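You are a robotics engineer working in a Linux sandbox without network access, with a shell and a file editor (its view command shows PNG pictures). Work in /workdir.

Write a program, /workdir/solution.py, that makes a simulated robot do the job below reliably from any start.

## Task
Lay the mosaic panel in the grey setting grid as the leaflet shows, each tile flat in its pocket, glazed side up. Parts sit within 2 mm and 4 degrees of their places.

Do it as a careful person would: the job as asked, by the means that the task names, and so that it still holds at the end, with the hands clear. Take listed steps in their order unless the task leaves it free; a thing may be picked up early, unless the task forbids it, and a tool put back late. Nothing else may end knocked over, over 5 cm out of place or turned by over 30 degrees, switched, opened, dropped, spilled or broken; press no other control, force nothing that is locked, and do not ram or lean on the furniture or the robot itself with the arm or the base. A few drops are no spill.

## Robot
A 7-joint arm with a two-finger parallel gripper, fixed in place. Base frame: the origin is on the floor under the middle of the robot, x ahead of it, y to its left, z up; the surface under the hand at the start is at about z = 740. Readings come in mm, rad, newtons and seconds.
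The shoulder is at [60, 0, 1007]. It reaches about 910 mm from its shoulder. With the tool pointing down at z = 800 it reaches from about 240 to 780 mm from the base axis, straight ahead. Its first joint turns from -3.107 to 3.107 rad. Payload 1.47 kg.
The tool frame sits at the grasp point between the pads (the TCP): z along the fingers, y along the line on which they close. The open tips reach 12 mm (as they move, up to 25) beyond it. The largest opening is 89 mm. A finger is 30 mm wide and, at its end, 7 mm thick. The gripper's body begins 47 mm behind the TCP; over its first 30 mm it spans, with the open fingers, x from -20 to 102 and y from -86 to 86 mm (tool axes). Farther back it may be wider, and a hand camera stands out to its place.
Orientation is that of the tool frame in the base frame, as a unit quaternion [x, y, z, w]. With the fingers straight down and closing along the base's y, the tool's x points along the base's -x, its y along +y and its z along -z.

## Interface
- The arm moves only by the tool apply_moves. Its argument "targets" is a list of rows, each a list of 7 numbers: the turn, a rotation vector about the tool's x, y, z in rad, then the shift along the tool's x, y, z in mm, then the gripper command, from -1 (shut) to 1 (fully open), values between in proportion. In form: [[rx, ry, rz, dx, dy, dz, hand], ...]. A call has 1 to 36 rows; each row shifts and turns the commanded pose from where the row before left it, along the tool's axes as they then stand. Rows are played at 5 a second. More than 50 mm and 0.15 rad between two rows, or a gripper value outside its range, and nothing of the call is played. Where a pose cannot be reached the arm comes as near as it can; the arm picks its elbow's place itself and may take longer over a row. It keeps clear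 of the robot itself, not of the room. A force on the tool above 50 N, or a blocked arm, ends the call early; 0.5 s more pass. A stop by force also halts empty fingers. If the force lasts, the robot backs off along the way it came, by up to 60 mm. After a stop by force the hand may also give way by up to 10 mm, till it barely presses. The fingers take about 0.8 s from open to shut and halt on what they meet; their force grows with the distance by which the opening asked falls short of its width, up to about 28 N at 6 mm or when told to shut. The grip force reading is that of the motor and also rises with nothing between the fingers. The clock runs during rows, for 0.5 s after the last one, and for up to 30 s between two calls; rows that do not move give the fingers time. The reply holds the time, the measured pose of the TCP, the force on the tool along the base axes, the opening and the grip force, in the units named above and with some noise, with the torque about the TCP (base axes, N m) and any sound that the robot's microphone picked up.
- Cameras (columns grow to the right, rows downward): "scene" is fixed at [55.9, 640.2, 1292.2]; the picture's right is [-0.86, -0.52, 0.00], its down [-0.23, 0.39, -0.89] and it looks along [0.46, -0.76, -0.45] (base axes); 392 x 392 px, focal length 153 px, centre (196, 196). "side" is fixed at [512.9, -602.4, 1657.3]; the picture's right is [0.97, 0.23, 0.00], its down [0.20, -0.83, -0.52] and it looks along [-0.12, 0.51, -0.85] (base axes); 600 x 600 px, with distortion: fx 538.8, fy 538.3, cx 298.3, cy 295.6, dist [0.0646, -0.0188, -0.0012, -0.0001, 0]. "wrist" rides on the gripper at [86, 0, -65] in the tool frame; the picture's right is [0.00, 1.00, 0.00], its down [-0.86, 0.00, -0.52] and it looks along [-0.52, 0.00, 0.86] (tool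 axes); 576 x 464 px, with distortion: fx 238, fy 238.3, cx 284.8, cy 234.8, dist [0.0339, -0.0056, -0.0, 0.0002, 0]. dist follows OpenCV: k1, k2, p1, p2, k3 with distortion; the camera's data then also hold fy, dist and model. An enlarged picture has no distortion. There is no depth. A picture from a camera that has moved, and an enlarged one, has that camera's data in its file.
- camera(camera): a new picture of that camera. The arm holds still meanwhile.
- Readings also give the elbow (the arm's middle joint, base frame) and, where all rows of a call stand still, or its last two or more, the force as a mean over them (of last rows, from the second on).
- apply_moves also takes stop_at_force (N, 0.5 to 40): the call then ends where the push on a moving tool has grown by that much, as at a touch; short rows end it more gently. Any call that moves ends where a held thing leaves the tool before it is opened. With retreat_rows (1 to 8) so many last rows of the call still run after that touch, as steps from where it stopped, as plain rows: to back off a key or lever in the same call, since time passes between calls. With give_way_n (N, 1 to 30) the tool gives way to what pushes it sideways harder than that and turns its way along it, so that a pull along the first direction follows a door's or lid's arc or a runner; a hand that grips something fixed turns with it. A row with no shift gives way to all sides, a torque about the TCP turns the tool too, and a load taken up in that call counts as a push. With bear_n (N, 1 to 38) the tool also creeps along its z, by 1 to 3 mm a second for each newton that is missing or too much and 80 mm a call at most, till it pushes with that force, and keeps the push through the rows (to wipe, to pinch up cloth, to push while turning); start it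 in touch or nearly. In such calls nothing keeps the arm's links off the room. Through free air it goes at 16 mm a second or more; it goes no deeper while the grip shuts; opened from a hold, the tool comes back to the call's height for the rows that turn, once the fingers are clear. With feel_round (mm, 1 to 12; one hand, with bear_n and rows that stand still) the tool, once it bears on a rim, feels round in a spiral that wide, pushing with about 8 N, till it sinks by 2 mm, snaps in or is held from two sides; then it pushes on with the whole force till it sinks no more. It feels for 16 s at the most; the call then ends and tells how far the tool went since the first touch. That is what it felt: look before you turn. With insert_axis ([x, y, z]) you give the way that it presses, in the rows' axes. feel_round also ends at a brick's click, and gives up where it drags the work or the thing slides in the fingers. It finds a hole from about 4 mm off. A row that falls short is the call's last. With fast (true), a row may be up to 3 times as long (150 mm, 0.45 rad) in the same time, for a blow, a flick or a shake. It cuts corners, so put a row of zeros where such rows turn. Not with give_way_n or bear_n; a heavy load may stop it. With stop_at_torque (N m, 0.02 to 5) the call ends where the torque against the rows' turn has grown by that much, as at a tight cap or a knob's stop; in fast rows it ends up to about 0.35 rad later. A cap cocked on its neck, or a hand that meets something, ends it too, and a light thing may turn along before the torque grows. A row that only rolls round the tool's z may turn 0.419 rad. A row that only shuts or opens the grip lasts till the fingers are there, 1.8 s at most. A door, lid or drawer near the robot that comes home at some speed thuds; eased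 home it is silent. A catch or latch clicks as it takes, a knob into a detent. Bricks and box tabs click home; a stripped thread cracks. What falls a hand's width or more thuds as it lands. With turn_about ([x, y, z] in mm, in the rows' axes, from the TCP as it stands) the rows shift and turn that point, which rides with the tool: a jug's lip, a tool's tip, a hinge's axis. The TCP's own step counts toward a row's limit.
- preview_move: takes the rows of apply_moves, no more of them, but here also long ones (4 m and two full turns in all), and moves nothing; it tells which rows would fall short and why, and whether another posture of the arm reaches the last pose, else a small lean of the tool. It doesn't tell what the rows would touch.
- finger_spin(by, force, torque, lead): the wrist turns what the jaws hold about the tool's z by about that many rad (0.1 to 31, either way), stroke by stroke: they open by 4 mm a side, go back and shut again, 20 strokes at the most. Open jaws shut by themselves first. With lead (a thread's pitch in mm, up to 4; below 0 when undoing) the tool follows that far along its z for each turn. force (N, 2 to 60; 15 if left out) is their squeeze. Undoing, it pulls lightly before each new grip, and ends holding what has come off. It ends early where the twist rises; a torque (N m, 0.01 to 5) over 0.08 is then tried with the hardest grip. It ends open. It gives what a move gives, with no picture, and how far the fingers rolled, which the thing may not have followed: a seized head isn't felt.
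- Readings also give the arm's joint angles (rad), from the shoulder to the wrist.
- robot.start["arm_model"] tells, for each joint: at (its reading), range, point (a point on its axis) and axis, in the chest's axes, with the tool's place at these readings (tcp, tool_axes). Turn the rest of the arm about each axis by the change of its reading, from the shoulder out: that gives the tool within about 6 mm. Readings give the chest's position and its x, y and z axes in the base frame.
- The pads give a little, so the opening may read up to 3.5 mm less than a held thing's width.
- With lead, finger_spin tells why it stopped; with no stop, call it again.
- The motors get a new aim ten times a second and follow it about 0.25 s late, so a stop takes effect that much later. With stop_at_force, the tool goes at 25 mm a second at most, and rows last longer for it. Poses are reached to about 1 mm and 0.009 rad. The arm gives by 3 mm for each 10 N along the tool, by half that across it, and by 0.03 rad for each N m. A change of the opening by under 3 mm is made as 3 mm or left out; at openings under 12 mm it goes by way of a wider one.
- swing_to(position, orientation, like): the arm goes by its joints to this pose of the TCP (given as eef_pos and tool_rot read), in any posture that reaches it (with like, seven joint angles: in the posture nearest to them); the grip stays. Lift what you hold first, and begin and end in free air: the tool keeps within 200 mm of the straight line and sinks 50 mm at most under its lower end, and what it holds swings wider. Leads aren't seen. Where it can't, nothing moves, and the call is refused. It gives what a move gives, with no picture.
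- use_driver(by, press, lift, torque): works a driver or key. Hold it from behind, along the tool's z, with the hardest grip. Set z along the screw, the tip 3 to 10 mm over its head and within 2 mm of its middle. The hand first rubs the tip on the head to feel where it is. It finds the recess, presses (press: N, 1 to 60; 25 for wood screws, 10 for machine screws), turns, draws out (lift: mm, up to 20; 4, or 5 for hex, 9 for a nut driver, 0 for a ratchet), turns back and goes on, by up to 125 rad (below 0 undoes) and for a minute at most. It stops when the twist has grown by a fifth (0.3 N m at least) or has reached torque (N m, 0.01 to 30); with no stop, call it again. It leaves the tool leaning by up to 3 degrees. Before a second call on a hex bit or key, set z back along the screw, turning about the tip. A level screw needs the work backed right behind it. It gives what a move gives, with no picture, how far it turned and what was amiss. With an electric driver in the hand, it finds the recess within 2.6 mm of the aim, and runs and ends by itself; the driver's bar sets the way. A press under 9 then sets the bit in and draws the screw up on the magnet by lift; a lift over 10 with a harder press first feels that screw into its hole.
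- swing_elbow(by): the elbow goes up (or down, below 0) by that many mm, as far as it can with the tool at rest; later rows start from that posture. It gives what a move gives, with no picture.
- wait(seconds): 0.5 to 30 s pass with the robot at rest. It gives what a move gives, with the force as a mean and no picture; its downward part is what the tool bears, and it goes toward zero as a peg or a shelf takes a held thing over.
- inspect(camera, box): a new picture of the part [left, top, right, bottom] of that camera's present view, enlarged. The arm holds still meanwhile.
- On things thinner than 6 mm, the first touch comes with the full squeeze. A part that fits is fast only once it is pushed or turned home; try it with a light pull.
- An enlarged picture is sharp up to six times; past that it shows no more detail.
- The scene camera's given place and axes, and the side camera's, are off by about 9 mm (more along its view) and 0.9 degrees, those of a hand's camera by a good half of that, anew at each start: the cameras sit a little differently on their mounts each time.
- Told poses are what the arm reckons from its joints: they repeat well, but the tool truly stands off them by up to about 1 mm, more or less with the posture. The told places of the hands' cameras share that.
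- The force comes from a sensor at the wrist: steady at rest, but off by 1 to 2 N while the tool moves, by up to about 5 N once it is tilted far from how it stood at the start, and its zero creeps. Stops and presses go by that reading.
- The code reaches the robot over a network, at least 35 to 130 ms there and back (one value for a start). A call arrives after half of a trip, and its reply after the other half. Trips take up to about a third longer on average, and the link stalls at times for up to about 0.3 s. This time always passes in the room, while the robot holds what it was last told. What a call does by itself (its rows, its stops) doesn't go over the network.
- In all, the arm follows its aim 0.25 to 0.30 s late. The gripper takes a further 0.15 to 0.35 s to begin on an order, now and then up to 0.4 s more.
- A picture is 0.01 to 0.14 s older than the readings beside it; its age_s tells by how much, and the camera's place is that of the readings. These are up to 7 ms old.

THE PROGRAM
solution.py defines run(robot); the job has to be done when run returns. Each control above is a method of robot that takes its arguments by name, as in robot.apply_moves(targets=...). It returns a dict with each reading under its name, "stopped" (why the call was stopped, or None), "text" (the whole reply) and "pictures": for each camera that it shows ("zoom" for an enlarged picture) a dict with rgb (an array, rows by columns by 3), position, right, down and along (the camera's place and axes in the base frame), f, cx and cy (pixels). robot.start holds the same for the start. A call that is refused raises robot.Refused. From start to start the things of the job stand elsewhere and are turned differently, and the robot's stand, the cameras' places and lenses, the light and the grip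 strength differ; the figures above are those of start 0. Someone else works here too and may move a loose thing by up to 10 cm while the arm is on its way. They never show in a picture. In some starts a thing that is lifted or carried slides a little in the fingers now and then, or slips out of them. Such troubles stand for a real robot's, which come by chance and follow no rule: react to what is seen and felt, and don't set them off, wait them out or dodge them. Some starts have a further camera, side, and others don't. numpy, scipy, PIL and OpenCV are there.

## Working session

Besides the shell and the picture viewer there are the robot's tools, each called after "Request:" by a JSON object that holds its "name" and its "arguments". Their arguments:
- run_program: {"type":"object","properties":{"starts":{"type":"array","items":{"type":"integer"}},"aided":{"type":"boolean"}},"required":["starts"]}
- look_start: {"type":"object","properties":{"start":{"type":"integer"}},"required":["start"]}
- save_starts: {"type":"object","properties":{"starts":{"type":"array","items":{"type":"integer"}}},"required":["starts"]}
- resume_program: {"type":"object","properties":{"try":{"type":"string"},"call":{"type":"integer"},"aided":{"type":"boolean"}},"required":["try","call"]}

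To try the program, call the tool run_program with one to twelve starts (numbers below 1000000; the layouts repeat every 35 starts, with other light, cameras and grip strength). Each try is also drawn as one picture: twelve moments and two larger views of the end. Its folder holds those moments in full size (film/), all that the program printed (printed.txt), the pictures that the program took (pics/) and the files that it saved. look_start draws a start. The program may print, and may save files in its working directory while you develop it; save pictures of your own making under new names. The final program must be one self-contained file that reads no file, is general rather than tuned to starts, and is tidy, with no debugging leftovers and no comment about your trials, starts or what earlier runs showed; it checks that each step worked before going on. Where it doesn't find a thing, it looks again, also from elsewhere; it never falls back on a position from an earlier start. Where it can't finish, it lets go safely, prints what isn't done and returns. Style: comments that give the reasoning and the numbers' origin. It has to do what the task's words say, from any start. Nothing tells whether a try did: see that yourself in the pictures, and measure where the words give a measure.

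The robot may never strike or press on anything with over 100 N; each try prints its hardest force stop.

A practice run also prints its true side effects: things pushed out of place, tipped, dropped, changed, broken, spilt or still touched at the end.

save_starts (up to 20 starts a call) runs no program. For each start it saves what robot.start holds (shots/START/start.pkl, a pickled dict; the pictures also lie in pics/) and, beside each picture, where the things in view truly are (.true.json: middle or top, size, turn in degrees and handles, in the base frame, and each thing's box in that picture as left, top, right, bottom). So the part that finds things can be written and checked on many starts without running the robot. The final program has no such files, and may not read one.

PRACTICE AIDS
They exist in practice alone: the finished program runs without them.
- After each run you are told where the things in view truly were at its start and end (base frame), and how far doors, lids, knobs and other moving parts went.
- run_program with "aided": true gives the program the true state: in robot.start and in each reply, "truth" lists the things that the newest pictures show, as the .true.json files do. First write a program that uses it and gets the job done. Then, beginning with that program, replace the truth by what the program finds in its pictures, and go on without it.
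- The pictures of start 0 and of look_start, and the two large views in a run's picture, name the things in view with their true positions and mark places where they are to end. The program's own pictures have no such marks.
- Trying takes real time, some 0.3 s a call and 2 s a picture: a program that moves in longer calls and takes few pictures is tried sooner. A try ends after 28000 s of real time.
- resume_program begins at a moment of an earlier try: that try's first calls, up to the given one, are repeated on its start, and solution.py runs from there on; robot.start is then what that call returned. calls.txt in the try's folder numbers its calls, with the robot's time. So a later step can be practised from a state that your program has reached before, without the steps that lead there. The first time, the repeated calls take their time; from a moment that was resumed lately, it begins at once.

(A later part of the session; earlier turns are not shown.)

```bash
cd /workdir; cat dev/p2_see.py
```

```text
# ------------------------------------------------------------------ pictures

class View:
    """A wrist picture, its camera corrected by the mount's error (shift, turn)."""

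    def __init__(self, picture, mount, fingers=()):
        # Logarithms make shading additive: red/green, blue/green and brightness.
        log = np.log(np.asarray(picture["rgb"], np.float32) + 8)
        self.colour = np.stack([log[..., 0] - log[..., 1], log[..., 2] - log[..., 1], log[..., 1]], -1)
        self.K = np.array([[picture["f"], 0, picture["cx"]],
                           [0, picture.get("fy", picture["f"]), picture["cy"]], [0, 0, 1.0]])
        self.dist = np.array(picture.get("dist", np.zeros(5)), float)
        axes = np.array([picture["right"], picture["down"], picture["along"]], float).T
        self.told = np.array(picture["position"], float), Rotation.from_matrix(axes).as_matrix()
        self.fingers = list(fingers)
        self.set_mount(mount)

    def set_mount(self, mount):
        p, R = self.told
        self.p, self.R = p + R @ mount[:3], R @ rot(mount[3:])

    def project(self, points):
        q = (points - self.p) @ self.R
        x, y = (q[..., i] / np.maximum(q[..., 2], 1e-3) for i in (0, 1))
        r2 = np.minimum(x * x + y * y, 4.0)     # the lens model folds back far outside the picture
        k1, k2, p1, p2, k3 = self.dist
        gain = 1 + r2 * (k1 + r2 * (k2 + r2 * k3))
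        u = x * gain + 2 * p1 * x * y + p2 * (r2 + 2 * x * x)
        v = y * gain + p1 * (r2 + 2 * y * y) + 2 * p2 * x * y
        return np.stack([self.K[0, 0] * u + self.K[0, 2], self.K[1, 1] * v + self.K[1, 2]], -1)

    def on_plane(self, pixels, z):
        flat = cv2.undistortPoints(np.array(pixels, float).reshape(-1, 1, 2), self.K, self.dist)
        rays = np.c_[flat.reshape(-1, 2), np.ones(len(flat))] @ self.R.T
        return self.p + rays * ((z - self.p[2]) / np.minimum(rays[:, 2], -1e-3))[:, None]

    def sees(self, points, blocks=()):
        uv = self.project(points)
        height, width = self.colour.shape[:2]
        seen = (uv > 2).all(-1) & (uv[..., 0] < width - 3) & (uv[..., 1] < height - 3)
        for block in (*self.fingers, *blocks):
            seen &= ~block.hides(self.p, points)
        return seen

    def sample(self, pixels, image=None):
        image = self.colour if image is None else image
        # remap wants a picture-shaped list, each side under 32768.
        flat = np.clip(pixels, -1e4, 1e4).reshape(-1, 2)
        padded = np.zeros((-(-len(flat) // 512) * 512, 2), np.float32)
        padded[:len(flat)] = flat
        out = cv2.remap(image, padded.reshape(-1, 512, 2), None, cv2.INTER_LINEAR,
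                        borderMode=cv2.BORDER_REPLICATE)
        return out.reshape(len(padded), -1)[:len(flat)].reshape(*pixels.shape[:-1], *image.shape[2:])

    def cover(self, mask, corners):
        """Clears the outline of a convex body from a mask."""
        between = np.linspace(0, 1, 5)[:, None, None, None]     # the lens bends straight edges
        points = (corners[:, None] * between + corners[None] * (1 - between)).reshape(-1, 3)
        points = points[(points - self.p) @ self.R[:, 2] > 10]
        if len(points) > 2:
            cv2.fillConvexPoly(mask, cv2.convexHull(self.project(points).round().astype(np.int32)), 0)


def plan_points(middle, yaw, xs, ys):
    x, y = np.meshgrid(xs, ys)
    return np.stack([x, y, np.zeros_like(x)], -1) @ rot_z(yaw).T + middle


def peak(values, i):
    """Where between samples the top at index i lies, by a parabola."""
    bend = values[i - 1] - 2 * values[i] + values[i + 1]
    return i + (0.5 * (values[i - 1] - values[i + 1]) / bend if bend < 0 else 0.0)


# ------------------------------------------------------------------ finding the grid

def find_plate(view):
    """The plate to within some mm, and its colour, which serves as the neutral grey."""
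    step = 2.5
    axis = np.arange(-700, 700, step)
    points = plan_points(at_height(view.p, TOP_Z), 0.0, axis, axis)
    seen = view.sees(points)
    colour = cv2.GaussianBlur(view.sample(view.project(points)), (0, 0), 1.0)
    red, blue, light = np.moveaxis(colour, -1, 0)
    wood = seen & (red > 0.08) & (red < 0.36) & (blue > -0.62) & (blue < -0.2) & (light > 4.3)
    if wood.sum() < 1000:
        return None
    # Against the wood the plate is 0.19 less red, 0.33 bluer and about as bright.
    off = np.abs(colour - np.median(colour[wood], 0) - (-0.19, 0.35, 0.05))
    for brightness_range in (0.25, 0.4):
        mask = (seen & (off < (0.12, 0.14, brightness_range)).all(-1)).astype(np.uint8)
        mask = cv2.morphologyEx(mask, cv2.MORPH_CLOSE, np.ones((3, 3), np.uint8))
        # Opening by 55 mm takes off tiles that touch it.
        mask = cv2.morphologyEx(mask, cv2.MORPH_OPEN, cv2.getStructuringElement(cv2.MORPH_ELLIPSE, (23, 23)))
        for contour in cv2.findContours(mask, cv2.RETR_EXTERNAL, cv2.CHAIN_APPROX_SIMPLE)[0]:
            (x, y), (long, short), degrees = cv2.minAreaRect(contour)
            if long < short:
                long, short, degrees = short, long, degrees + 90
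            misfit = np.abs(np.array([long, short]) * step - 2 * np.array(PLATE_HALF[:2])).max()
            if misfit < 25 and cv2.contourArea(contour) > 0.85 * long * short:
                middle = points[0, 0] + (x * step, y * step, 0)
                right = azimuth(middle) - math.pi / 2
                grid = grid_at(*middle, right + wrap(math.radians(degrees) - right, math.pi))
                return grid, np.median(colour[seen & (grid.distance(points) < -15)], 0)
    return None


def rib_marks(view, grid, span, blocks=()):
    """Rows (piece, u, v, weight): the bright line along each rib's top, sought within span."""
    step, pad = 0.1, 30
    offsets = np.arange(-span - pad * step, span + (pad + 0.5) * step, step)
    middles, normals = grid.world(RIB_MIDDLES), RIB_NORMALS @ grid.R.T
    lines = middles[:, None] + np.cross(normals, UP)[:, None] * np.linspace(-9, 9, 13)[:, None]
    seen = view.sees(lines + 0.8 * normals[:, None], blocks) & view.sees(lines - 0.8 * normals[:, None], blocks)
    marks = []
    for i in np.flatnonzero(seen.sum(1) >= 6):
        points = lines[i, seen[i]][:, None] + offsets[:, None] * normals[i]
        profile = np.median(view.sample(view.project(points))[..., 2], 0)
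        scale = np.linalg.norm(view.project(middles[i] + normals[i]) - view.project(middles[i]))
        blur = max(0.6 / scale, 0.12) / step
        fine = gaussian_filter1d(profile, blur)
        ridge = fine - gaussian_filter1d(profile, 3 * blur) + 0.3 * (fine - np.median(profile))
        k = pad + int(np.argmax(ridge[pad:-pad]))
        if ridge[k] > 0.04 and pad < k < len(offsets) - pad - 1:
            pixel = view.project(middles[i] + normals[i] * (offsets[0] + peak(ridge, k) * step))
            marks.append((i, *pixel, 1 / math.hypot(0.08, 0.35 / scale)))   # 0.08 mm and 0.35 px
    return np.array(marks).reshape(-1, 4)


def rib_errors(view, marks, grid):
    """How far each mark lies off its rib, in units of its expected error."""
    if not len(marks):
        return np.zeros(0)
    i = marks[:, 0].astype(int)
    found = grid.local(view.on_plane(marks[:, 1:3], grid.p[2] + RIB_HEIGHT))
    return ((found - RIB_MIDDLES[i]) * RIB_NORMALS[i]).sum(1) * marks[:, 3]


def soften(errors):
    """Errors whose squares add up to Cauchy's loss, so that stray marks count for little."""
    return np.sign(errors) * np.sqrt(np.log1p(errors ** 2))


def calibrate(views, grid):
    """The camera's mount error and the grid's place that together explain all the views.

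    The grid's height stays as given.  Each view may shift by itself as well, since
    the told poses are off by up to 1 mm, differently in each posture.
    """
    def unpack(x):
        for view, shift in zip(views, x[9:].reshape(-1, 3)):
            view.set_mount(x[:6])
            view.p = view.p + shift
        return grid_at(x[6], x[7], grid.p[2], x[8])

    def residuals(x, marks, slack):
        found = unpack(x)
        errors = np.concatenate([rib_errors(v, m, found) for v, m in zip(views, marks)])
        return np.r_[soften(errors / slack), x[:3] / 8, x[3:6] / 0.015, x[9:] / 0.15]

    x = np.r_[np.zeros(6), grid.p[:2], grid.yaw, np.zeros(3 * len(views))]
    scale = np.r_[1, 1, 1, 0.005, 0.005, 0.005, 1, 1, 0.005, np.ones(3 * len(views))]
    for span, slack in ((11, 10), (11, 4), (3, 2), (1.5, 1)):
        marks = [rib_marks(view, unpack(x), span) for view in views]
        x = least_squares(residuals, x, x_scale=scale, args=(marks, slack), max_nfev=40).x
    found = unpack(x)
    errors = [np.abs(rib_errors(v, m, found)) for v, m in zip(views, marks)]
    if min(len(e) for e in errors) < 8 or max(np.median(e) for e in errors) > 1.5:
        return None
    return x[:6], found


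def refit_grid(view, grid, blocks):
    """The grid as this very view has it, which takes out the posture's error."""
    marks = rib_marks(view, grid, 1.6, blocks)

    def moved(x):
        # Turned about the camera's foot, so that the prior on the shift holds where we look.
        pivot = at_height(view.p, grid.p[2])
        return grid_at(*(pivot + rot_z(x[3]) @ (grid.p - pivot) + x[:3]), grid.yaw + x[3])

    spread = np.array([0.5, 0.5, 0.3, 0.002])
    x = np.zeros(4)
    for slack in (4, 1.5):
        x = least_squares(lambda x: np.r_[soften(rib_errors(view, marks, moved(x)) / slack), x / spread],
                          x, x_scale=spread).x
    return moved(x)


def find_board(views, grid, neutral):
    """The leaflet, by the white margin along its lower edge beyond the grid."""
    step = 3.0
    xs, ys = np.arange(-520, 520, step), np.arange(90, 480, step)
    across, band, cap = int(BOARD_WIDTH / step), 4, 8
    best = (0.5, None)
    for turn in np.radians(np.arange(-30, 30.1, 1.5)):
        points = plan_points(at_height(grid.p, TABLE_Z + 3), grid.yaw + turn, xs, ys)
        votes, count = 0.0, 1e-3
        for view in views:
            red, blue, light = np.moveaxis(view.sample(view.project(points)) - neutral, -1, 0)
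            seen = view.sees(points)
            votes = votes + (seen & (red < 0.11) & (blue > -0.17) & (light > -0.15))
            count = count + seen
        paper = (votes / count).astype(np.float32)
        edge, ends = cv2.blur(paper, (across, band)), cv2.blur(paper, (cap, band))
        reach = (across + cap) // 2
        score = edge - np.roll(edge, band, 0) - 0.2 * (np.roll(ends, reach, 1) + np.roll(ends, -reach, 1))
        row, column = np.unravel_index(np.argmax(score[band:-band]), score[band:-band].shape)
        if score[row + band, column] > best[0]:
            best = (score[row + band, column], Board(points[row + band // 2, column], grid.yaw + turn))
    return best[1]


# ------------------------------------------------------------------ finding tiles

Edges = namedtuple("Edges", "offsets strength worth jacobian scale weight blur line")


def edge_pieces(view, tile, sunk):
    """The tile's edges as the view shows them, in 10 mm pieces of 5 points in the tile's frame.

    Each comes with its outward direction, its weight, its blur and the plain width
    behind it (both in pixels), and the number of its line.  A sunk tile stands
    in a pocket, whose ribs hide its lower edges.
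    """
    eye, unit = tile.local(view.p), np.eye(3)
    pixels_per_mm = view.K[0, 0] / np.linalg.norm(eye)
    for number, (axis, sign) in enumerate(itertools.product((0, 1), (-1, 1))):
        along, side = unit[1 - axis], sign * unit[axis]
        upper, lower = ((side + face) * (tile.half - EDGE_RADIUS) for face in (UP, -UP))
        ray = (eye - upper) * (1 - along)
        ray /= np.linalg.norm(ray)
        outward = np.cross(along, ray) * np.sign(np.cross(along, UP) @ side)
        crease = upper + (side + UP) * EDGE_RADIUS / math.sqrt(2)
        flank = (ray @ side) * THICK * pixels_per_mm        # width of the side face
        top = 9 * pixels_per_mm * ray[2]
        # The gleam on a crease wanders by 0.7 mm with the light, and a side face
        # under 4 pixels wide shows as a single edge somewhere within it.
        if flank <= 0:
            lines = [(upper + outward * EDGE_RADIUS, 1.0, 0.0, top)]
        elif sunk:
            lines = [(crease, 1.0, 0.7 * pixels_per_mm, top)]
        elif flank < 4:
            lines = [((upper + lower) / 2 + outward * EDGE_RADIUS, 1.0, flank / 2, top)]
        else:
            lines = [(crease, 0.6, 0.7 * pixels_per_mm, top),
                     (lower + outward * EDGE_RADIUS, 1.0, 0.0, 0.6 * flank)]
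        length = tile.half[1 - axis] - 2.5
        count = max(2, round(length / 5))
        for (n, (point, *rest)), k in itertools.product(enumerate(lines), range(count)):
            stations = ((k + np.linspace(0.1, 0.9, 5)) / count * 2 - 1) * length
            yield point + stations[:, None] * along, outward, *rest, 2 * number + n


def tile_edges(view, tile, span, blocks, sunk):
    """What the picture holds across each visible piece of the tile's edges, within span (mm)."""
    pieces = [np.array(column) for column in zip(*edge_pieces(view, tile, sunk))]
    keep = view.sees(tile.world(pieces[0]), blocks).all(1)
    if not keep.any():
        return None
    local, outward, weight, blur, plain, line = (column[keep] for column in pieces)
    pixels, middle, unit = view.project(tile.world(local)), local[:, 2], np.eye(3)
    tangent = pixels[:, -1] - pixels[:, 0]
    normal = tangent[:, ::-1] * (1, -1) / np.linalg.norm(tangent, axis=1)[:, None]

    def drift(motion):
        return ((view.project(tile.world(middle + 1e-3 * motion)) - pixels[:, 2]) * normal).sum(1) / 1e-3

    normal *= np.sign(drift(outward))[:, None]
    jacobian = np.stack([drift(e) for e in unit] + [drift(np.cross(e, middle)) for e in unit], -1)
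    scale = np.linalg.norm(jacobian[:, :3], axis=1)
    steps = int(2 * (span * scale.max() + 6))
    offsets = np.arange(-steps - int(2 * plain.max()), steps + 1) * 0.5
    profile = view.sample(pixels[:, :, None] + offsets[:, None] * normal[:, None, None]).mean(1)
    # Hue counts for more than brightness, which shadows and ribs change too.  Taking off
    # the coarse slope leaves sharp steps only, not shadows and glare; the factor gives their height.
    fine, coarse = (np.linalg.norm(gaussian_filter1d(profile * (1.5, 1.5, 1.0), sigma, axis=1, order=1), axis=-1)
                    for sigma in (2.0, 8.0))
    strength = 6.7 * np.maximum(fine - coarse, 0)
    # A tile's faces are plain, so its edge is the first one from within: an edge with another
    # behind it (past the 1.3 mm of the gleaming bevel) is a rib's or a neighbour's.
    worth = strength / (strength + 0.2)
    for row, near, far in zip(worth, (2 * (1.3 * scale + 2 + blur)).astype(int), (2 * plain).astype(int)):
        if far > near:
            behind = maximum_filter1d(row, far - near, origin=(far - near - 1) // 2)
            row[near:] -= 0.8 * np.maximum(behind[:-near] - 0.15, 0)
    return Edges(offsets, strength, worth, jacobian, scale, weight, blur, line)


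def fit_tile(views, guess, search, spread, blocks=(), sunk=False):
    """Fits the tile's edges to the pictures; gives the tile and the share of its outline found.

    The six freedoms are shifts along and turns about the tile's own axes.  Those
    in search ({freedom: (range, step)}) are first tried all through; spread holds the
    standard deviation to be expected of each.
    """
    spread = np.array(spread, float)

    def shifted(x):
        return guess.placed(guess.world(x[:3]), guess.R @ rot(x[3:]))

    def edges(x, span):
        found = (tile_edges(view, shifted(x), span, blocks, sunk) for view in views)
        return [e for e in found if e is not None]

    ranges = [search.get(k, (0, 1)) for k in range(6)]
    tries = np.array(list(itertools.product(*(np.arange(-r, r + s / 2, s) for r, s in ranges))))
    score = -0.01 * ((tries / spread) ** 2).sum(1)
    coarse = edges(np.zeros(6), sum(r * (1 if k < 3 else guess.half.max()) for k, (r, _) in enumerate(ranges)))
    for e in coarse:
        # Every line counts alike, or a strip's long sides would outvote its ends.
        weight = e.weight / np.bincount(e.line)[e.line]
        worth = maximum_filter1d(e.worth, 3, axis=1)
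        index = np.clip(np.rint((tries @ e.jacobian.T - e.offsets[0]) * 2), 0, len(e.offsets) - 1).astype(int)
        score += worth[np.arange(len(worth)), index] @ weight / weight.sum() / len(coarse)
    x = tries[np.argmax(score)]

    share = 0.0
    for window in (1.2, 0.9, 0.7):
        rows = []
        for e in edges(x, window):
            for strength, worth, jacobian, scale, weight, blur, line in zip(*e[1:]):
                reach = max(window * scale, 1.6) + blur
                tops = np.flatnonzero((strength[1:-1] > strength[:-2]) & (strength[1:-1] >= strength[2:])) + 1
                tops = tops[(np.abs(e.offsets[tops]) <= reach) & (worth[tops] > 0.15)]
                offset, trust = 0.0, 0.0
                if len(tops):
                    k = tops[np.argmax(worth[tops] * np.exp(-0.5 * (e.offsets[tops] / reach) ** 2))]
                    offset, trust = e.offsets[0] + 0.5 * peak(strength, k), min(1.0, worth[k] / 0.4)
                sigma = math.hypot(0.3 * scale, 0.35, blur)     # 0.3 mm of rounded edge, 0.35 px
                rows.append((*(jacobian / sigma), offset / sigma, trust, weight, line))
        if len(rows) < 4:
            return shifted(x), 0.0
        rows = np.array(rows)
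        A, b, trust, weight, line = rows[:, :6], *rows[:, 6:].T
        change = np.zeros(6)
        for _ in range(6):
            w = trust * weight ** 2 / (1 + ((b - A @ change) / 1.5) ** 2)
            change = np.linalg.solve(A.T @ (A * w[:, None]) + np.diag(spread ** -2),
                                     A.T @ (w * b) - x / spread ** 2)
        x = x + change
        # A side counts by the better of its two lines: shadow may swallow the other.
        good = trust * (np.abs(b - A @ change) < 2.5)
        share = float(np.mean([max(good[line == n].mean() for n in set(line) if n // 2 == side)
                               for side in set(line // 2)]))
    return shifted(x), share


def colour_masks(colour):
    """Which colours (counted from the plate's grey) could be each glaze.

    The limits lie between the wood (0.18, -0.32, 0) and the glazes: white (0.04, -0.05, 0.37),
    grey (0.03, 0, -0.48), green (-0.39, -0.24, -0.05), blue (-0.33, 0.32, -0.36), yellow
    (0.28, -0.92, 0.06).
    """
    red, blue, light = np.moveaxis(colour, -1, 0)
    plain = (np.abs(red) < 0.13) & (blue > -0.19) & (blue < 0.12)
    return {"yellow": (blue < -0.55) & (red > 0.05),
            "green": (red < -0.13) & (blue < -0.03),
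            "blue": (red < -0.1) & (blue > 0.11),
            "white": plain & (light > 0.12),
            "grey": plain & (light < -0.2) & (light > -1.1)}


def is_wood(colour):
    red, blue, light = np.moveaxis(colour, -1, 0)
    return (red > 0.08) & (blue > -0.5) & (blue < -0.19) & (light < 0.35)


def colours_at(view, points, neutral):
    return view.sample(view.project(points))[view.sees(points)] - neutral


def top_spots(tile):
    """45 points spread over the tile's top."""
    xs, ys = np.linspace(-1, 1, 9) * (tile.half[0] - 4), np.linspace(-1, 1, 5) * (tile.half[1] - 4)
    return tile.world(plan_points(UP * THICK / 2, 0.0, xs, ys).reshape(-1, 3))


def read_glaze(view, tile, neutral):
    """The name and brightness of the top's colour where it glares least."""
    colours = colours_at(view, top_spots(tile), neutral)
    if len(colours) < 15:
        return None, math.inf
    colour = np.median(colours[np.argsort(colours[:, 2])[:len(colours) // 2]], 0)
    # Shadow that darkens the wood around darkens the tile too, and would turn white to grey.
    around = colours_at(view, Box(at_height(tile.p, TABLE_Z), tile.R, tile.half + 18).outline(), neutral)
    if is_wood(around).sum() > 12:
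        colour[2] -= min(np.median(around[is_wood(around), 2]), 0.0)
    names = [name for name, fits in colour_masks(colour).items() if fits and tile.size in SIZES[name]]
    return (names[0], float(colour[2])) if names else (None, math.inf)


def looks_bare(view, tile, neutral):
    """Whether the view shows the table's wood where the tile was."""
    colours = colours_at(view, top_spots(tile), neutral)
    return len(colours) > 30 and is_wood(colours).mean() > 0.7


def blob_tiles(view, mask):
    """The tiles that each patch of a mask could be."""
    mask = cv2.morphologyEx(mask.astype(np.uint8), cv2.MORPH_OPEN, np.ones((4, 4), np.uint8))
    for contour in cv2.findContours(mask, cv2.RETR_EXTERNAL, cv2.CHAIN_APPROX_NONE)[0]:
        outline = view.on_plane(contour, TOP_Z)[:, :2].astype(np.float32)
        middle, (long, short), degrees = cv2.minAreaRect(outline)
        if long < short:
            long, short, degrees = short, long, degrees + 90
        # A side face adds up to 12 to a patch, so 23 and 49 wide may both fit.
        for size in sorted({pocket.size for pocket in POCKETS}):
            if (-14 < long - size[0] < 24 and -9 < short - size[1] < 22
                    and cv2.contourArea(outline) > 0.55 * long * short):
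                yield Tile(None, size, at_height(middle, TABLE_Z + THICK / 2), rot_z(math.radians(degrees)))


def find_tiles(view, grid, board, neutral, known):
    """The tiles lying flat on the table, sought at patches of colour and where they are known."""
    colour = cv2.GaussianBlur(view.colour, (0, 0), 0.8) - neutral
    table = (colour[..., 2] > -1.1).astype(np.uint8)
    view.cover(table, Box(grid.p - UP * THICK / 2, grid.R, grid.half + (1, 1, 0)).corners())
    view.cover(table, Box(grid.p + UP * THICK / 2, grid.R, grid.half - (13, 13, 0)).corners())
    view.cover(table, board.corners())
    # A glaring tile has no one colour, but still isn't wood.
    not_wood = (colour[..., 0] < 0.08) | (colour[..., 1] < -0.5) | (colour[..., 2] > 0.35)
    guesses = [tile.placed(at_height(tile.p, TABLE_Z + THICK / 2), rot_z(tile.yaw)) for tile in known]
    for mask in (*colour_masks(colour).values(), not_wood):
        guesses += blob_tiles(view, mask & (table > 0))
    # Beyond 56 degrees from straight down a top is too foreshortened to trust.
    fits = [fit_tile([view], guess, {0: (8, 1), 1: (8, 1), 5: (0.21, 0.03)}, (6, 6, 0.3, 0.002, 0.002, 0.15))
            for guess in guesses
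            if gap(guess.p, view.p) < 1.5 * (view.p[2] - TOP_Z) and view.sees(guess.p)]
    # Larger tiles go first, as glare can make part of one look like a smaller one.
    found = []
    for tile, share in sorted(fits, key=lambda fit: -fit[1] * sum(fit[0].size)):
        if (share > 0.82 and view.sees(tile.outline() + UP * THICK / 2).mean() > 0.85
                and all(tile.clearance(other) > -4 for other in (grid, *found))):
            tile.colour, tile.shade = read_glaze(view, tile, neutral)
            found.append(tile)
    return found


def find_stray(view, kind, place, known, neutral):
    """A tile of this kind lying anyhow within 130 mm of a place, and none of the known ones."""
    colour, size = kind
    # Its glaze counts for it, unless a known tile explains that; anything else counts against.
    glaze = colour_masks(cv2.GaussianBlur(view.colour, (0, 0), 0.8) - neutral)[colour]
    unexplained = np.ones(glaze.shape, np.uint8)
    for tile in known:
        if tile.colour == colour:
            view.cover(unexplained, Box(tile.p, tile.R, tile.half + 1).corners())
    evidence = np.where(glaze, unexplained, -0.5).astype(np.float32)
    step, axis, spots = 1.5, np.arange(-130, 130, 1.5), []
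    for yaw in np.arange(0, math.pi, math.pi / 36):
        points = plan_points(at_height(place, TOP_Z + RIB_HEIGHT + THICK), yaw, axis, axis)
        plan = view.sample(view.project(points), evidence) * view.sees(points)
        score = cv2.blur(plan, (int(size[0] / step), int(size[1] / step)), borderType=cv2.BORDER_CONSTANT)
        tops = (score == maximum_filter(score, 15)) & (score > 0.2)
        spots += [(value, Tile(colour, size, point - UP * THICK / 2, rot_z(yaw)))
                  for value, point in zip(score[tops], points[tops])]
    # Shadows pass for grey, but have no sharp outline.
    tried, best = [], (1.0, None)
    for value, guess in sorted(spots, key=lambda spot: -spot[0]):
        if len(tried) < 8 and all(gap(guess.p, other.p) > 10 for other in tried):
            tried.append(guess)
            tile, share = fit_tile([view], guess, {0: (5, 1), 1: (5, 1), 2: (12, 4), 5: (0.12, 0.03)},
                                   (4, 4, 6, 0.15, 0.15, 0.1))
            if value + share > best[0]:
                best = (value + share, tile)
    return best[1]
```

```bash
cd /workdir; cat dev/p9_dev.py dev/x_veer.py; for s in 47 50 52 71; do echo == $s; grep -n "STOP" runs/013_start$s/log.txt | grep -v "touch\|pushed\|has grown" | cut -c1-220 | head -20; done
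```

```text
# ================= development logging (not part of the final program)
import time as _time
_log = open("log.txt", "w")
_state = {"pic": 0, "t": 0.0, "n": 0}
def _f(x):
    if isinstance(x, Pose): return "P(%.1f %.1f %.1f y%.3f l%.3f)" % (*x.p, x.yaw, x.lean)
    if isinstance(x, Tile): return "T(%s %.0fx%.0f %.1f %.1f %.1f y%.3f t%.3f)" % (x.colour, *x.size, *x.p, x.yaw, x.tilt)
    if isinstance(x, Box): return "B(%.2f %.2f %.2f y%.4f)" % (*x.p, x.yaw)
    if isinstance(x, Grasp): return "G(%s %.0f/%.0f open %.0f)" % (_f(x.pose), x.along, x.across, x.opening)
    if isinstance(x, Board): return "Board(%.0f %.0f y%.3f)" % (*x.foot[:2], math.atan2(x.R[1, 0], x.R[0, 0]))
    if isinstance(x, View): return "V%d" % x.number
    if isinstance(x, np.ndarray): return "[" + " ".join("%.2f" % v for v in x.ravel()[:9]) + "]"
    if isinstance(x, (list, tuple)): return "(" + ", ".join(_f(v) for v in x) + ")"
    if isinstance(x, float): return "%.2f" % x
    return str(x)
_depth = [0]
def log(*a):
    _log.write("%6.1f #%d " % (_state["t"], _state["n"]) + " " * _depth[0] + " ".join(_f(x) for x in a) + "\n"); _log.flush()
def _trace(cls, name, before=True):
    f = getattr(cls, name)
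    def g(self, *a, **k):
        if before: log(">", name, *a)
        _depth[0] += 1
        try: r = f(self, *a, **k)
        finally: _depth[0] -= 1
        log("<", name, *(() if before else a), "=", r); return r
    setattr(cls, name, g)
for _n in ("lay", "pick", "place", "slide", "survey", "push_home", "recover", "check_panel", "seat", "put_aside", "turn_over"):
    if hasattr(Job, _n): _trace(Job, _n)
for _n in ("plan_slide", "shows_laid"):
    if hasattr(Job, _n): _trace(Job, _n, False)
_trace(Arm, "touch", False)
_note = Arm.note
def _note2(self, reply, goal=None):
    _note(self, reply, goal); _state["t"] = reply["t"]
    log(". at", self.pose, "err", (self.p - goal.p) if goal else "", "w", self.width, "F", np.array(reply["ft_force"]), "elb %.0f" % reply["elbow"][2],
        "q7 %.2f" % reply["joint angles"][6], "" if self.arrived else "NOT-ARRIVED", "STOP " + str(self.stopped) if self.stopped else "")
Arm.note = _note2
_travel = Job.travel
def _travel2(self, goal, *a, **k):
    r = _travel(self, goal, *a, **k)
    if not r: log("TRAVEL-FAILED", goal)
    return r
Job.travel = _travel2
_can = Arm.can_go
def _can2(self, *way):
    r = _can(self, *way)
    if not r: log("CANNOT", way)
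    return r
Arm.can_go = _can2
_vi = View.__init__
def _vi2(self, picture, *a):
    _vi(self, picture, *a); _state["pic"] += 1; self.number = _state["pic"]; self.rgb = np.asarray(picture["rgb"]); log("picture", self)
View.__init__ = _vi2
def _draw(im, v, t, col=(255, 0, 0), edges=((1, 3), (3, 7), (7, 5), (5, 1))):
    c = np.clip(v.project(t.corners()), -3000, 3000)
    for i, j in edges: cv2.line(im, tuple((c[i] * 16).astype(int)), tuple((c[j] * 16).astype(int)), col, 1, cv2.LINE_AA, 4)
def _save(v, im, tag):
    cv2.putText(im, "V%d %s" % (v.number, tag), (4, 16), 0, 0.5, (255, 0, 255), 1)
    cv2.imwrite("ov_%03d_%s.jpg" % (v.number, tag), im[:, :, ::-1])
_inside = [False]
_ft = find_tiles
def find_tiles(view, *a):
    _inside[0] = True; r = _ft(view, *a); _inside[0] = False
    im = view.rgb.copy()
    for t in r:
        _draw(im, view, t); cv2.putText(im, str(t.colour)[:5], tuple(view.project(t.p).astype(int)), 0, 0.4, (255, 0, 255))
    _save(view, im, "find"); log("tiles", view, len(r), [t for t in r if gap(t.p, view.p) < 130]); return r
_fit = fit_tile
def fit_tile(views, guess, *a, **k):
    t, share = _fit(views, guess, *a, **k)
    if not _inside[0]:
        log("fit", views, t, "share", share, "d", guess.local(t.p), "r", Rotation.from_matrix(guess.R.T @ t.R).as_rotvec() * 100)
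        for v in views:
            im = getattr(v, "im", v.rgb.copy()); v.im = im; _draw(im, v, t); _save(v, im, "fit")
    return t, share
_fs = find_stray
def find_stray(view, *a):
    r = _fs(view, *a); log("STRAY", view, r)
    im = view.rgb.copy()
    if r: _draw(im, view, r)
    _save(view, im, "stray"); return r
_rg = refit_grid
def refit_grid(view, grid, blocks):
    g = _rg(view, grid, blocks); here = at_height(view.p, grid.p[2])
    log("refit", len(rib_marks(view, grid, 1.6, blocks)), g.world(grid.local(here)) - here, "yaw %.1f" % (1e3 * (g.yaw - grid.yaw))); return g
_cal = calibrate
def calibrate(views, grid):
    r = _cal(views, grid); log("calibrate", r and (r[0] * [1, 1, 1, 1e3, 1e3, 1e3], r[1])); return r
_fb = find_board
def find_board(*a):
    r = _fb(*a); log("board", r); return r
_sv = Job.survey
def _sv2(self, *a, **k):
    _sv(self, *a, **k); log("SURVEYED", len(self.loose), "lacking", dict(self.lacking()), self.loose)
Job.survey = _sv2
class _Counting:
    def __init__(self, robot): self._r = robot
    def __getattr__(self, name):
        f = getattr(self._r, name)
        if name in ("start", "Refused"): return f
        def g(**k):
            _state["n"] += 1
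            if _state["t"] > 1500: raise Trouble("dev time limit")
            return f(**k)
        return g
_run = run
def run(robot):
    t0 = _time.time(); _run(_Counting(robot)); log("END real %.0f s" % (_time.time() - t0))

import random
_veer = {}
_rp = Job.release_pose
def _rp2(self, held, target):
    pose = _rp(self, held, target)
    d = _veer.get("d")
    if d is None: return pose
    return Pose(pose.p + self.grid.R @ (d[0], d[1], 0), pose.yaw + d[2])
Job.release_pose = _rp2
_pl = Job.place
def _pl2(self, pocket, held):
    _veer["d"] = None
    if random.random() < 0.5:
        a = random.uniform(-2.0, 0.5); r = random.uniform(1.8, 4.0)
        _veer["d"] = (r * math.cos(a), r * math.sin(a), random.uniform(-1, 1) * 1.5 / (pocket.size[0] / 2))
        log("VEER", np.array(_veer["d"]))
    return _pl(self, pocket, held)
Job.place = _pl2
== 47
21:  30.9 #25  . at P(415.4 176.8 776.2 y0.002 l-0.002) err [0.23 0.10 6.80] w 0.00 F [-0.10 0.10 0.70] elb 1290 q7 0.46 NOT-ARRIVED STOP stopped in row 13: the force on the tool changed by as much as was asked; the comm
62:  67.5 #53    . at P(480.7 229.2 788.2 y1.568 l0.000) err [0.50 0.54 6.80] w 0.00 F [0.20 0.20 0.20] elb 1268 q7 -1.15 NOT-ARRIVED STOP stopped in row 12: the force on the tool changed by as much as was asked; the com
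100: 102.4 #78    . at P(480.5 150.6 788.4 y1.574 l0.000) err [0.34 -0.06 7.00] w 0.00 F [-0.10 0.10 0.60] elb 1270 q7 -1.54 NOT-ARRIVED STOP stopped in row 13: the force on the tool changed by as much as was asked; the 
129: 127.8 #96    . at P(480.4 72.8 791.2 y-1.574 l-0.001) err [0.29 0.14 9.80] w 0.00 F [0.10 -0.10 0.40] elb 1286 q7 1.69 NOT-ARRIVED STOP stopped in row 11: the force on the tool changed by as much as was asked; the c
133: 138.4 #99    . at P(480.9 73.2 788.4 y-1.571 l0.001) err [0.79 0.54 7.00] w 0.00 F [-0.10 0.00 0.70] elb 1285 q7 1.69 NOT-ARRIVED STOP stopped in row 11: the force on the tool changed by as much as was asked; the co
163: 163.2 #117    . at P(441.3 267.8 788.2 y-0.002 l0.000) err [0.08 0.12 6.80] w 0.00 F [-0.20 -0.40 0.60] elb 1274 q7 0.64 NOT-ARRIVED STOP stopped in row 13: the force on the tool changed by as much as was asked; the
191: 184.0 #134    . at P(441.8 228.8 790.4 y0.002 l-0.002) err [0.60 0.12 9.00] w 0.00 F [-0.20 -0.20 0.20] elb 1281 q7 0.56 NOT-ARRIVED STOP stopped in row 11: the force on the tool changed by as much as was asked; the
195: 194.5 #137    . at P(440.6 228.0 788.2 y0.000 l0.002) err [-0.60 -0.68 6.80] w 0.00 F [0.20 0.00 0.10] elb 1281 q7 0.56 NOT-ARRIVED STOP stopped in row 11: the force on the tool changed by as much as was asked; the 
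224: 219.4 #156    . at P(454.7 176.9 788.3 y1.571 l0.001) err [0.53 0.23 6.90] w 0.00 F [0.20 -0.30 0.40] elb 1284 q7 -1.19 NOT-ARRIVED STOP stopped in row 13: the force on the tool changed by as much as was asked; the 
254: 246.5 #176    . at P(454.7 124.9 788.4 y-1.571 l0.003) err [0.56 0.23 7.00] w 0.00 F [0.30 -0.30 -0.10] elb 1288 q7 1.77 NOT-ARRIVED STOP stopped in row 12: the force on the tool changed by as much as was asked; the
282: 268.8 #193    . at P(441.3 85.7 788.4 y0.002 l0.002) err [0.18 0.02 7.00] w 0.00 F [0.30 -0.50 0.20] elb 1294 q7 0.16 NOT-ARRIVED STOP stopped in row 12: the force on the tool changed by as much as was asked; the co
312: 290.9 #211    . at P(442.1 46.9 791.7 y-0.006 l-0.000) err [1.01 0.22 10.30] w 0.00 F [-0.30 -0.30 0.30] elb 1296 q7 0.08 NOT-ARRIVED STOP stopped in row 9: the force on the tool changed by as much as was asked; the
316: 301.3 #214    . at P(440.6 46.7 788.3 y0.002 l0.006) err [-0.49 0.02 6.90] w 0.00 F [-0.10 0.00 0.50] elb 1296 q7 0.07 NOT-ARRIVED STOP stopped in row 10: the force on the tool changed by as much as was asked; the c
345: 323.5 #232    . at P(415.9 176.7 790.7 y-0.004 l-0.004) err [0.73 0.00 9.30] w 0.00 F [-0.20 -0.10 0.40] elb 1293 q7 0.44 NOT-ARRIVED STOP stopped in row 10: the force on the tool changed by as much as was asked; th
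347: 324.8 #233   . at P(415.7 176.3 788.5 y-0.006 l-0.004) err [0.53 -0.40 -2.20] w 0.80 F [-0.70 -1.10 1.90] elb 1293 q7 0.44 NOT-ARRIVED STOP stopped in row 4: the force on the tool passed its limit at 50 N (the readi
349: 329.0 #235    . at P(415.1 177.0 788.4 y0.004 l-0.004) err [-0.07 0.30 7.00] w 0.00 F [-0.20 -0.20 0.20] elb 1293 q7 0.43 NOT-ARRIVED STOP stopped in row 13: the force on the tool changed by as much as was asked; th
383: 359.9 #258    . at P(415.0 124.3 788.4 y-0.006 l-0.004) err [-0.14 -0.40 7.00] w 0.00 F [-0.50 -0.30 0.40] elb 1297 q7 0.33 NOT-ARRIVED STOP stopped in row 12: the force on the tool changed by as much as was asked; 
411: 388.6 #276    . at P(389.9 254.3 788.3 y0.002 l-0.002) err [0.68 -0.41 6.90] w 0.00 F [-0.20 -0.40 0.80] elb 1288 q7 0.66 NOT-ARRIVED STOP stopped in row 13: the force on the tool changed by as much as was asked; th
424: 401.1 #284    . at P(593.4 579.6 779.9 y0.821 l0.448) err [0.26 0.08 6.43] w 0.00 F [0.50 -0.60 0.40] elb 1072 q7 0.39 NOT-ARRIVED STOP stopped in row 14: the force on the tool changed by as much as was asked; the c
453: 429.7 #303    . at P(389.6 216.0 792.0 y-0.006 l0.002) err [0.41 0.29 10.60] w 0.00 F [0.30 -0.40 0.60] elb 1294 q7 0.56 NOT-ARRIVED STOP stopped in row 9: the force on the tool changed by as much as was asked; the 
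== 50
21:  29.2 #25  . at P(414.2 -23.4 776.4 y0.006 l-0.002) err [-0.13 0.19 7.00] w 0.00 F [-0.30 0.30 0.40] elb 1298 q7 -0.08 NOT-ARRIVED STOP stopped in row 12: the force on the tool changed by as much as was asked; the co
63:  68.4 #55    . at P(479.0 28.2 788.2 y1.568 l0.003) err [-0.10 -0.50 6.80] w 0.00 F [0.10 0.30 0.40] elb 1286 q7 -1.37 NOT-ARRIVED STOP stopped in row 14: the force on the tool changed by as much as was asked; the co
91:  92.4 #72    . at P(479.7 -49.2 788.2 y-1.559 l-0.000) err [0.25 0.10 6.80] w 0.00 F [-0.30 0.50 0.20] elb 1286 q7 1.43 NOT-ARRIVED STOP stopped in row 13: the force on the tool changed by as much as was asked; the c
121: 119.3 #91    . at P(480.1 -127.4 790.9 y1.579 l-0.010) err [0.30 -0.10 9.50] w 0.00 F [0.00 0.10 0.40] elb 1283 q7 -1.80 NOT-ARRIVED STOP stopped in row 11: the force on the tool changed by as much as was asked; the
123: 121.0 #92   . at P(479.7 -126.6 791.1 y1.613 l0.000) err [-0.10 0.70 0.20] w 0.00 F [0.10 0.30 -0.10] elb 1283 q7 -1.85 NOT-ARRIVED STOP stopped in row 6: the force on the tool passed its limit at 50 N (the readings
125: 124.6 #94    . at P(480.0 -127.9 791.1 y1.582 l-0.001) err [0.20 -0.60 9.70] w 0.00 F [0.00 0.40 0.30] elb 1283 q7 -1.82 NOT-ARRIVED STOP stopped in row 11: the force on the tool changed by as much as was asked; the
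129: 135.1 #97    . at P(479.4 -128.5 788.4 y1.571 l0.001) err [-0.40 -1.20 7.00] w 0.00 F [-0.20 0.60 0.50] elb 1282 q7 -1.82 NOT-ARRIVED STOP stopped in row 11: the force on the tool changed by as much as was asked; th
158: 158.5 #115    . at P(440.0 67.6 788.2 y0.004 l-0.004) err [0.07 0.07 6.80] w 0.00 F [-0.40 0.10 0.10] elb 1295 q7 0.25 NOT-ARRIVED STOP stopped in row 12: the force on the tool changed by as much as was asked; the c
202: 191.5 #144    . at P(441.0 28.2 790.5 y0.004 l-0.004) err [0.90 -0.33 9.10] w 0.00 F [0.20 -0.20 0.10] elb 1296 q7 0.12 NOT-ARRIVED STOP stopped in row 11: the force on the tool changed by as much as was asked; the 
206: 201.7 #147    . at P(439.4 28.4 788.3 y0.006 l0.000) err [-0.70 -0.13 6.90] w 0.00 F [-0.30 0.40 -0.30] elb 1296 q7 0.11 NOT-ARRIVED STOP stopped in row 10: the force on the tool changed by as much as was asked; the
237: 225.9 #166    . at P(453.1 -23.8 788.2 y-1.568 l0.001) err [-0.23 -0.38 6.80] w 0.00 F [0.00 -0.10 0.30] elb 1294 q7 1.56 NOT-ARRIVED STOP stopped in row 12: the force on the tool changed by as much as was asked; th
267: 249.9 #185    . at P(454.5 -76.1 791.3 y-1.564 l-0.001) err [0.94 -0.68 9.90] w 0.00 F [0.00 0.00 0.10] elb 1292 q7 1.40 NOT-ARRIVED STOP stopped in row 10: the force on the tool changed by as much as was asked; the
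271: 260.1 #188    . at P(453.1 -74.0 788.2 y-1.569 l0.001) err [-0.46 1.42 6.80] w 0.00 F [0.20 -0.10 0.20] elb 1292 q7 1.42 NOT-ARRIVED STOP stopped in row 10: the force on the tool changed by as much as was asked; the
299: 282.7 #205    . at P(441.2 -114.9 792.0 y0.006 l0.004) err [0.46 -0.43 10.60] w 0.00 F [-0.10 0.60 0.40] elb 1294 q7 -0.28 NOT-ARRIVED STOP stopped in row 9: the force on the tool changed by as much as was asked; th
303: 293.4 #208    . at P(440.1 -114.4 788.3 y0.002 l-0.006) err [-0.64 0.07 6.90] w 0.00 F [-0.30 0.60 0.10] elb 1293 q7 -0.27 NOT-ARRIVED STOP stopped in row 13: the force on the tool changed by as much as was asked; t
331: 315.4 #226    . at P(440.9 -154.3 788.4 y0.006 l-0.002) err [-0.01 -0.83 7.00] w 0.00 F [-0.30 0.40 0.50] elb 1290 q7 -0.40 NOT-ARRIVED STOP stopped in row 12: the force on the tool changed by as much as was asked; 
359: 336.2 #243    . at P(414.5 -23.7 788.0 y0.004 l0.000) err [0.17 -0.11 6.60] w 0.00 F [0.20 -0.30 0.40] elb 1301 q7 -0.08 NOT-ARRIVED STOP stopped in row 12: the force on the tool changed by as much as was asked; the
389: 358.7 #262    . at P(414.9 -75.1 790.8 y0.006 l0.008) err [0.34 0.49 9.40] w 0.00 F [0.10 0.30 -0.10] elb 1300 q7 -0.22 NOT-ARRIVED STOP stopped in row 10: the force on the tool changed by as much as was asked; the 
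393: 369.0 #265    . at P(413.8 -76.0 787.9 y0.004 l0.000) err [-0.76 -0.41 6.50] w 0.00 F [-0.10 0.40 -0.20] elb 1300 q7 -0.22 NOT-ARRIVED STOP stopped in row 11: the force on the tool changed by as much as was asked; t
422: 393.4 #284    . at P(388.2 54.3 788.2 y0.004 l0.006) err [0.22 0.01 6.80] w 0.00 F [0.30 0.20 -0.10] elb 1303 q7 0.14 NOT-ARRIVED STOP stopped in row 13: the force on the tool changed by as much as was asked; the co
== 52
21:  29.7 #25  . at P(413.8 75.7 775.8 y-0.006 l-0.004) err [0.36 0.17 6.40] w 0.00 F [0.20 0.20 0.40] elb 1297 q7 0.22 NOT-ARRIVED STOP stopped in row 13: the force on the tool changed by as much as was asked; the comma
64:  66.1 #55    . at P(479.8 127.4 788.2 y-1.578 l-0.000) err [1.16 0.12 6.80] w 0.00 F [-0.30 0.20 0.40] elb 1281 q7 2.01 NOT-ARRIVED STOP stopped in row 12: the force on the tool changed by as much as was asked; the c
95:  93.8 #76    . at P(478.0 49.0 788.3 y1.562 l-0.006) err [-0.34 -0.28 6.90] w 0.00 F [-0.20 -0.10 0.70] elb 1286 q7 -1.34 NOT-ARRIVED STOP stopped in row 12: the force on the tool changed by as much as was asked; the
124: 117.7 #94    . at P(478.1 -28.8 791.0 y-1.578 l0.003) err [0.06 -0.08 9.60] w 0.00 F [-0.20 0.20 0.80] elb 1288 q7 1.51 NOT-ARRIVED STOP stopped in row 9: the force on the tool changed by as much as was asked; the c
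126: 119.9 #95   . at P(482.1 -28.5 791.2 y-1.548 l0.003) err [4.06 0.22 0.20] w 0.00 F [-0.10 0.30 -0.20] elb 1287 q7 1.49 NOT-ARRIVED STOP stopped in row 9: the force on the tool passed its limit at 50 N (the readings 
128: 123.4 #97    . at P(478.0 -29.0 791.2 y-1.576 l-0.000) err [-0.04 -0.28 9.80] w 0.00 F [-0.20 0.20 0.20] elb 1289 q7 1.51 NOT-ARRIVED STOP stopped in row 10: the force on the tool changed by as much as was asked; th
132: 134.2 #100    . at P(478.8 -27.6 787.9 y-1.579 l0.001) err [0.76 1.12 6.50] w 0.00 F [-0.20 0.10 0.50] elb 1287 q7 1.51 NOT-ARRIVED STOP stopped in row 12: the force on the tool changed by as much as was asked; the 
161: 156.0 #118    . at P(440.2 166.3 788.3 y-0.006 l-0.006) err [0.41 -0.13 6.90] w 0.00 F [-0.10 0.20 0.60] elb 1288 q7 0.44 NOT-ARRIVED STOP stopped in row 12: the force on the tool changed by as much as was asked; th
191: 179.0 #137    . at P(439.9 127.7 790.8 y0.000 l-0.006) err [0.26 0.27 9.40] w 0.00 F [-0.40 0.20 0.80] elb 1292 q7 0.34 NOT-ARRIVED STOP stopped in row 10: the force on the tool changed by as much as was asked; the 
195: 189.3 #140    . at P(439.3 127.7 788.4 y-0.006 l0.002) err [-0.34 0.27 7.00] w 0.00 F [-0.30 0.10 0.30] elb 1292 q7 0.35 NOT-ARRIVED STOP stopped in row 11: the force on the tool changed by as much as was asked; the
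223: 211.7 #158    . at P(453.1 74.7 788.2 y-1.571 l0.003) err [0.66 -0.68 6.80] w 0.00 F [-0.30 0.20 0.80] elb 1292 q7 1.81 NOT-ARRIVED STOP stopped in row 13: the force on the tool changed by as much as was asked; the 
252: 235.1 #176    . at P(452.5 22.9 788.4 y-1.574 l-0.001) err [0.26 -0.48 7.00] w 0.00 F [-0.40 0.10 0.90] elb 1294 q7 1.65 NOT-ARRIVED STOP stopped in row 12: the force on the tool changed by as much as was asked; the
293: 267.6 #202    . at P(439.7 -15.4 791.5 y-0.008 l0.002) err [0.61 0.17 10.10] w 0.00 F [-0.20 0.50 0.80] elb 1296 q7 -0.13 NOT-ARRIVED STOP stopped in row 10: the force on the tool changed by as much as was asked; th
297: 277.8 #205    . at P(438.8 -16.0 788.6 y0.000 l-0.006) err [-0.29 -0.43 7.20] w 0.00 F [-0.30 0.20 0.60] elb 1296 q7 -0.13 NOT-ARRIVED STOP stopped in row 10: the force on the tool changed by as much as was asked; t
326: 301.1 #223    . at P(439.1 -54.6 790.9 y-0.002 l0.000) err [0.16 -0.03 9.50] w 0.00 F [-0.20 0.40 0.60] elb 1296 q7 -0.16 NOT-ARRIVED STOP stopped in row 11: the force on the tool changed by as much as was asked; th
330: 311.3 #226    . at P(438.3 -54.7 788.3 y-0.002 l-0.002) err [-0.64 -0.13 6.90] w 0.00 F [-0.40 0.40 0.70] elb 1296 q7 -0.18 NOT-ARRIVED STOP stopped in row 10: the force on the tool changed by as much as was asked; 
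360: 336.9 #246    . at P(413.7 75.2 788.2 y-0.010 l0.000) err [0.26 -0.33 6.80] w 0.00 F [-0.30 0.10 0.20] elb 1300 q7 0.22 NOT-ARRIVED STOP stopped in row 12: the force on the tool changed by as much as was asked; the 
389: 361.0 #264    . at P(413.9 23.7 790.9 y1.564 l-0.001) err [0.66 0.17 9.50] w 0.00 F [-0.10 0.20 0.60] elb 1301 q7 -1.50 NOT-ARRIVED STOP stopped in row 10: the force on the tool changed by as much as was asked; the 
393: 370.7 #267    . at P(412.7 23.8 790.4 y1.564 l-0.004) err [-0.54 0.27 9.00] w 0.00 F [-0.30 0.30 0.70] elb 1301 q7 -1.49 NOT-ARRIVED STOP stopped in row 9: the force on the tool changed by as much as was asked; the 
397: 381.3 #270    . at P(412.7 22.5 789.6 y1.564 l-0.001) err [-0.54 -1.03 8.20] w 0.00 F [-0.20 0.60 0.50] elb 1301 q7 -1.50 NOT-ARRIVED STOP stopped in row 11: the force on the tool changed by as much as was asked; th
== 71
21:  28.4 #25  . at P(451.9 276.2 776.2 y0.778 l-0.004) err [-0.10 -0.51 6.80] w 0.00 F [-0.30 0.10 0.30] elb 1264 q7 -0.21 NOT-ARRIVED STOP stopped in row 12: the force on the tool changed by as much as was asked; the c
66:  68.1 #58    . at P(461.9 359.6 788.4 y-0.786 l-0.002) err [0.25 0.21 7.00] w 0.00 F [0.00 0.00 0.10] elb 1240 q7 1.37 NOT-ARRIVED STOP stopped in row 13: the force on the tool changed by as much as was asked; the co
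97:  95.6 #78    . at P(516.5 304.1 788.4 y-0.786 l-0.001) err [-0.00 0.17 7.00] w 0.00 F [-0.10 -0.10 0.20] elb 1230 q7 1.11 NOT-ARRIVED STOP stopped in row 14: the force on the tool changed by as much as was asked; the
126: 118.7 #97    . at P(571.2 248.4 788.4 y-0.795 l0.000) err [-0.15 -0.07 7.00] w 0.00 F [-0.30 0.00 0.20] elb 1217 q7 0.98 NOT-ARRIVED STOP stopped in row 13: the force on the tool changed by as much as was asked; the
154: 142.4 #115    . at P(406.8 360.6 788.5 y0.778 l0.002) err [0.30 0.90 7.10] w 0.00 F [-0.10 -0.30 0.30] elb 1260 q7 -0.06 NOT-ARRIVED STOP stopped in row 13: the force on the tool changed by as much as was asked; the
184: 165.2 #134    . at P(434.3 331.7 788.4 y0.781 l0.000) err [0.38 -0.27 7.00] w 0.00 F [-0.50 0.00 0.00] elb 1260 q7 -0.15 NOT-ARRIVED STOP stopped in row 13: the force on the tool changed by as much as was asked; the
213: 188.7 #153    . at P(480.2 304.0 788.4 y2.349 l0.001) err [0.47 -0.13 7.00] w 0.00 F [-0.30 0.00 -0.10] elb 1252 q7 -1.79 NOT-ARRIVED STOP stopped in row 12: the force on the tool changed by as much as was asked; th
245: 214.0 #174    . at P(516.8 267.5 788.2 y2.347 l-0.002) err [0.50 0.34 6.80] w 0.00 F [-0.30 -0.40 -0.50] elb 1248 q7 -1.87 NOT-ARRIVED STOP stopped in row 13: the force on the tool changed by as much as was asked; t
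276: 240.5 #194    . at P(535.5 230.6 788.4 y0.780 l-0.006) err [1.02 0.31 7.00] w 0.00 F [-0.20 -0.30 -0.20] elb 1246 q7 -0.48 NOT-ARRIVED STOP stopped in row 13: the force on the tool changed by as much as was asked; t
289: 252.4 #202    . at P(855.0 21.9 780.3 y0.029 l0.446) err [0.47 0.81 6.81] w 0.00 F [-0.40 -0.10 -0.10] elb 1060 q7 -0.36 NOT-ARRIVED STOP stopped in row 13: the force on the tool changed by as much as was asked; the
319: 284.6 #224    . at P(562.0 203.7 788.5 y-0.792 l-0.001) err [0.10 1.14 7.10] w 0.00 F [-0.20 -0.20 -0.30] elb 1241 q7 1.08 NOT-ARRIVED STOP stopped in row 13: the force on the tool changed by as much as was asked; t
351: 311.9 #247    . at P(451.6 276.7 788.6 y0.777 l-0.005) err [-0.40 -0.01 7.20] w 0.00 F [-0.30 -0.20 -0.40] elb 1268 q7 -0.10 NOT-ARRIVED STOP stopped in row 13: the force on the tool changed by as much as was asked;
380: 334.8 #265    . at P(489.8 240.1 788.3 y0.781 l-0.001) err [1.23 0.36 6.90] w 0.00 F [-0.30 -0.20 -0.20] elb 1263 q7 -0.21 NOT-ARRIVED STOP stopped in row 13: the force on the tool changed by as much as was asked; t
393: 345.3 #273    . at P(416.4 605.5 779.2 y0.832 l0.247) err [-0.27 0.33 6.86] w 0.00 F [-0.30 -0.50 -0.30] elb 1157 q7 0.39 NOT-ARRIVED STOP stopped in row 15: the force on the tool changed by as much as was asked; th
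420: 370.3 #292    . at P(378.8 314.2 788.4 y2.351 l-0.001) err [0.13 0.31 7.00] w 0.00 F [-0.30 -0.20 -0.20] elb 1276 q7 -1.37 NOT-ARRIVED STOP stopped in row 13: the force on the tool changed by as much as was asked; t
453: 398.8 #312    . at P(406.9 286.1 788.5 y0.780 l0.001) err [0.81 -0.06 7.10] w 0.00 F [0.10 -0.40 -0.60] elb 1277 q7 0.04 NOT-ARRIVED STOP stopped in row 13: the force on the tool changed by as much as was asked; the
481: 418.7 #329    . at P(424.6 249.4 788.4 y2.356 l0.002) err [0.33 0.11 7.00] w 0.00 F [-0.40 0.00 -0.40] elb 1280 q7 -1.66 NOT-ARRIVED STOP stopped in row 12: the force on the tool changed by as much as was asked; the
494: 431.0 #337    . at P(772.1 78.8 779.4 y0.109 l0.249) err [-0.60 -0.01 7.09] w 0.00 F [-0.20 0.00 -0.20] elb 1145 q7 -0.08 NOT-ARRIVED STOP stopped in row 13: the force on the tool changed by as much as was asked; th
522: 453.9 #356    . at P(461.1 212.1 792.0 y2.349 l0.004) err [0.26 -0.21 10.60] w 0.00 F [-0.30 -0.30 -0.20] elb 1277 q7 -1.74 NOT-ARRIVED STOP stopped in row 9: the force on the tool changed by as much as was asked; t
524: 457.0 #357   . at P(465.0 212.8 792.1 y2.358 l-0.006) err [4.16 0.49 0.10] w 0.00 F [-0.40 0.10 0.50] elb 1276 q7 -1.73 NOT-ARRIVED STOP stopped in row 13: the force on the tool passed its limit at 50 N (the reading
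```

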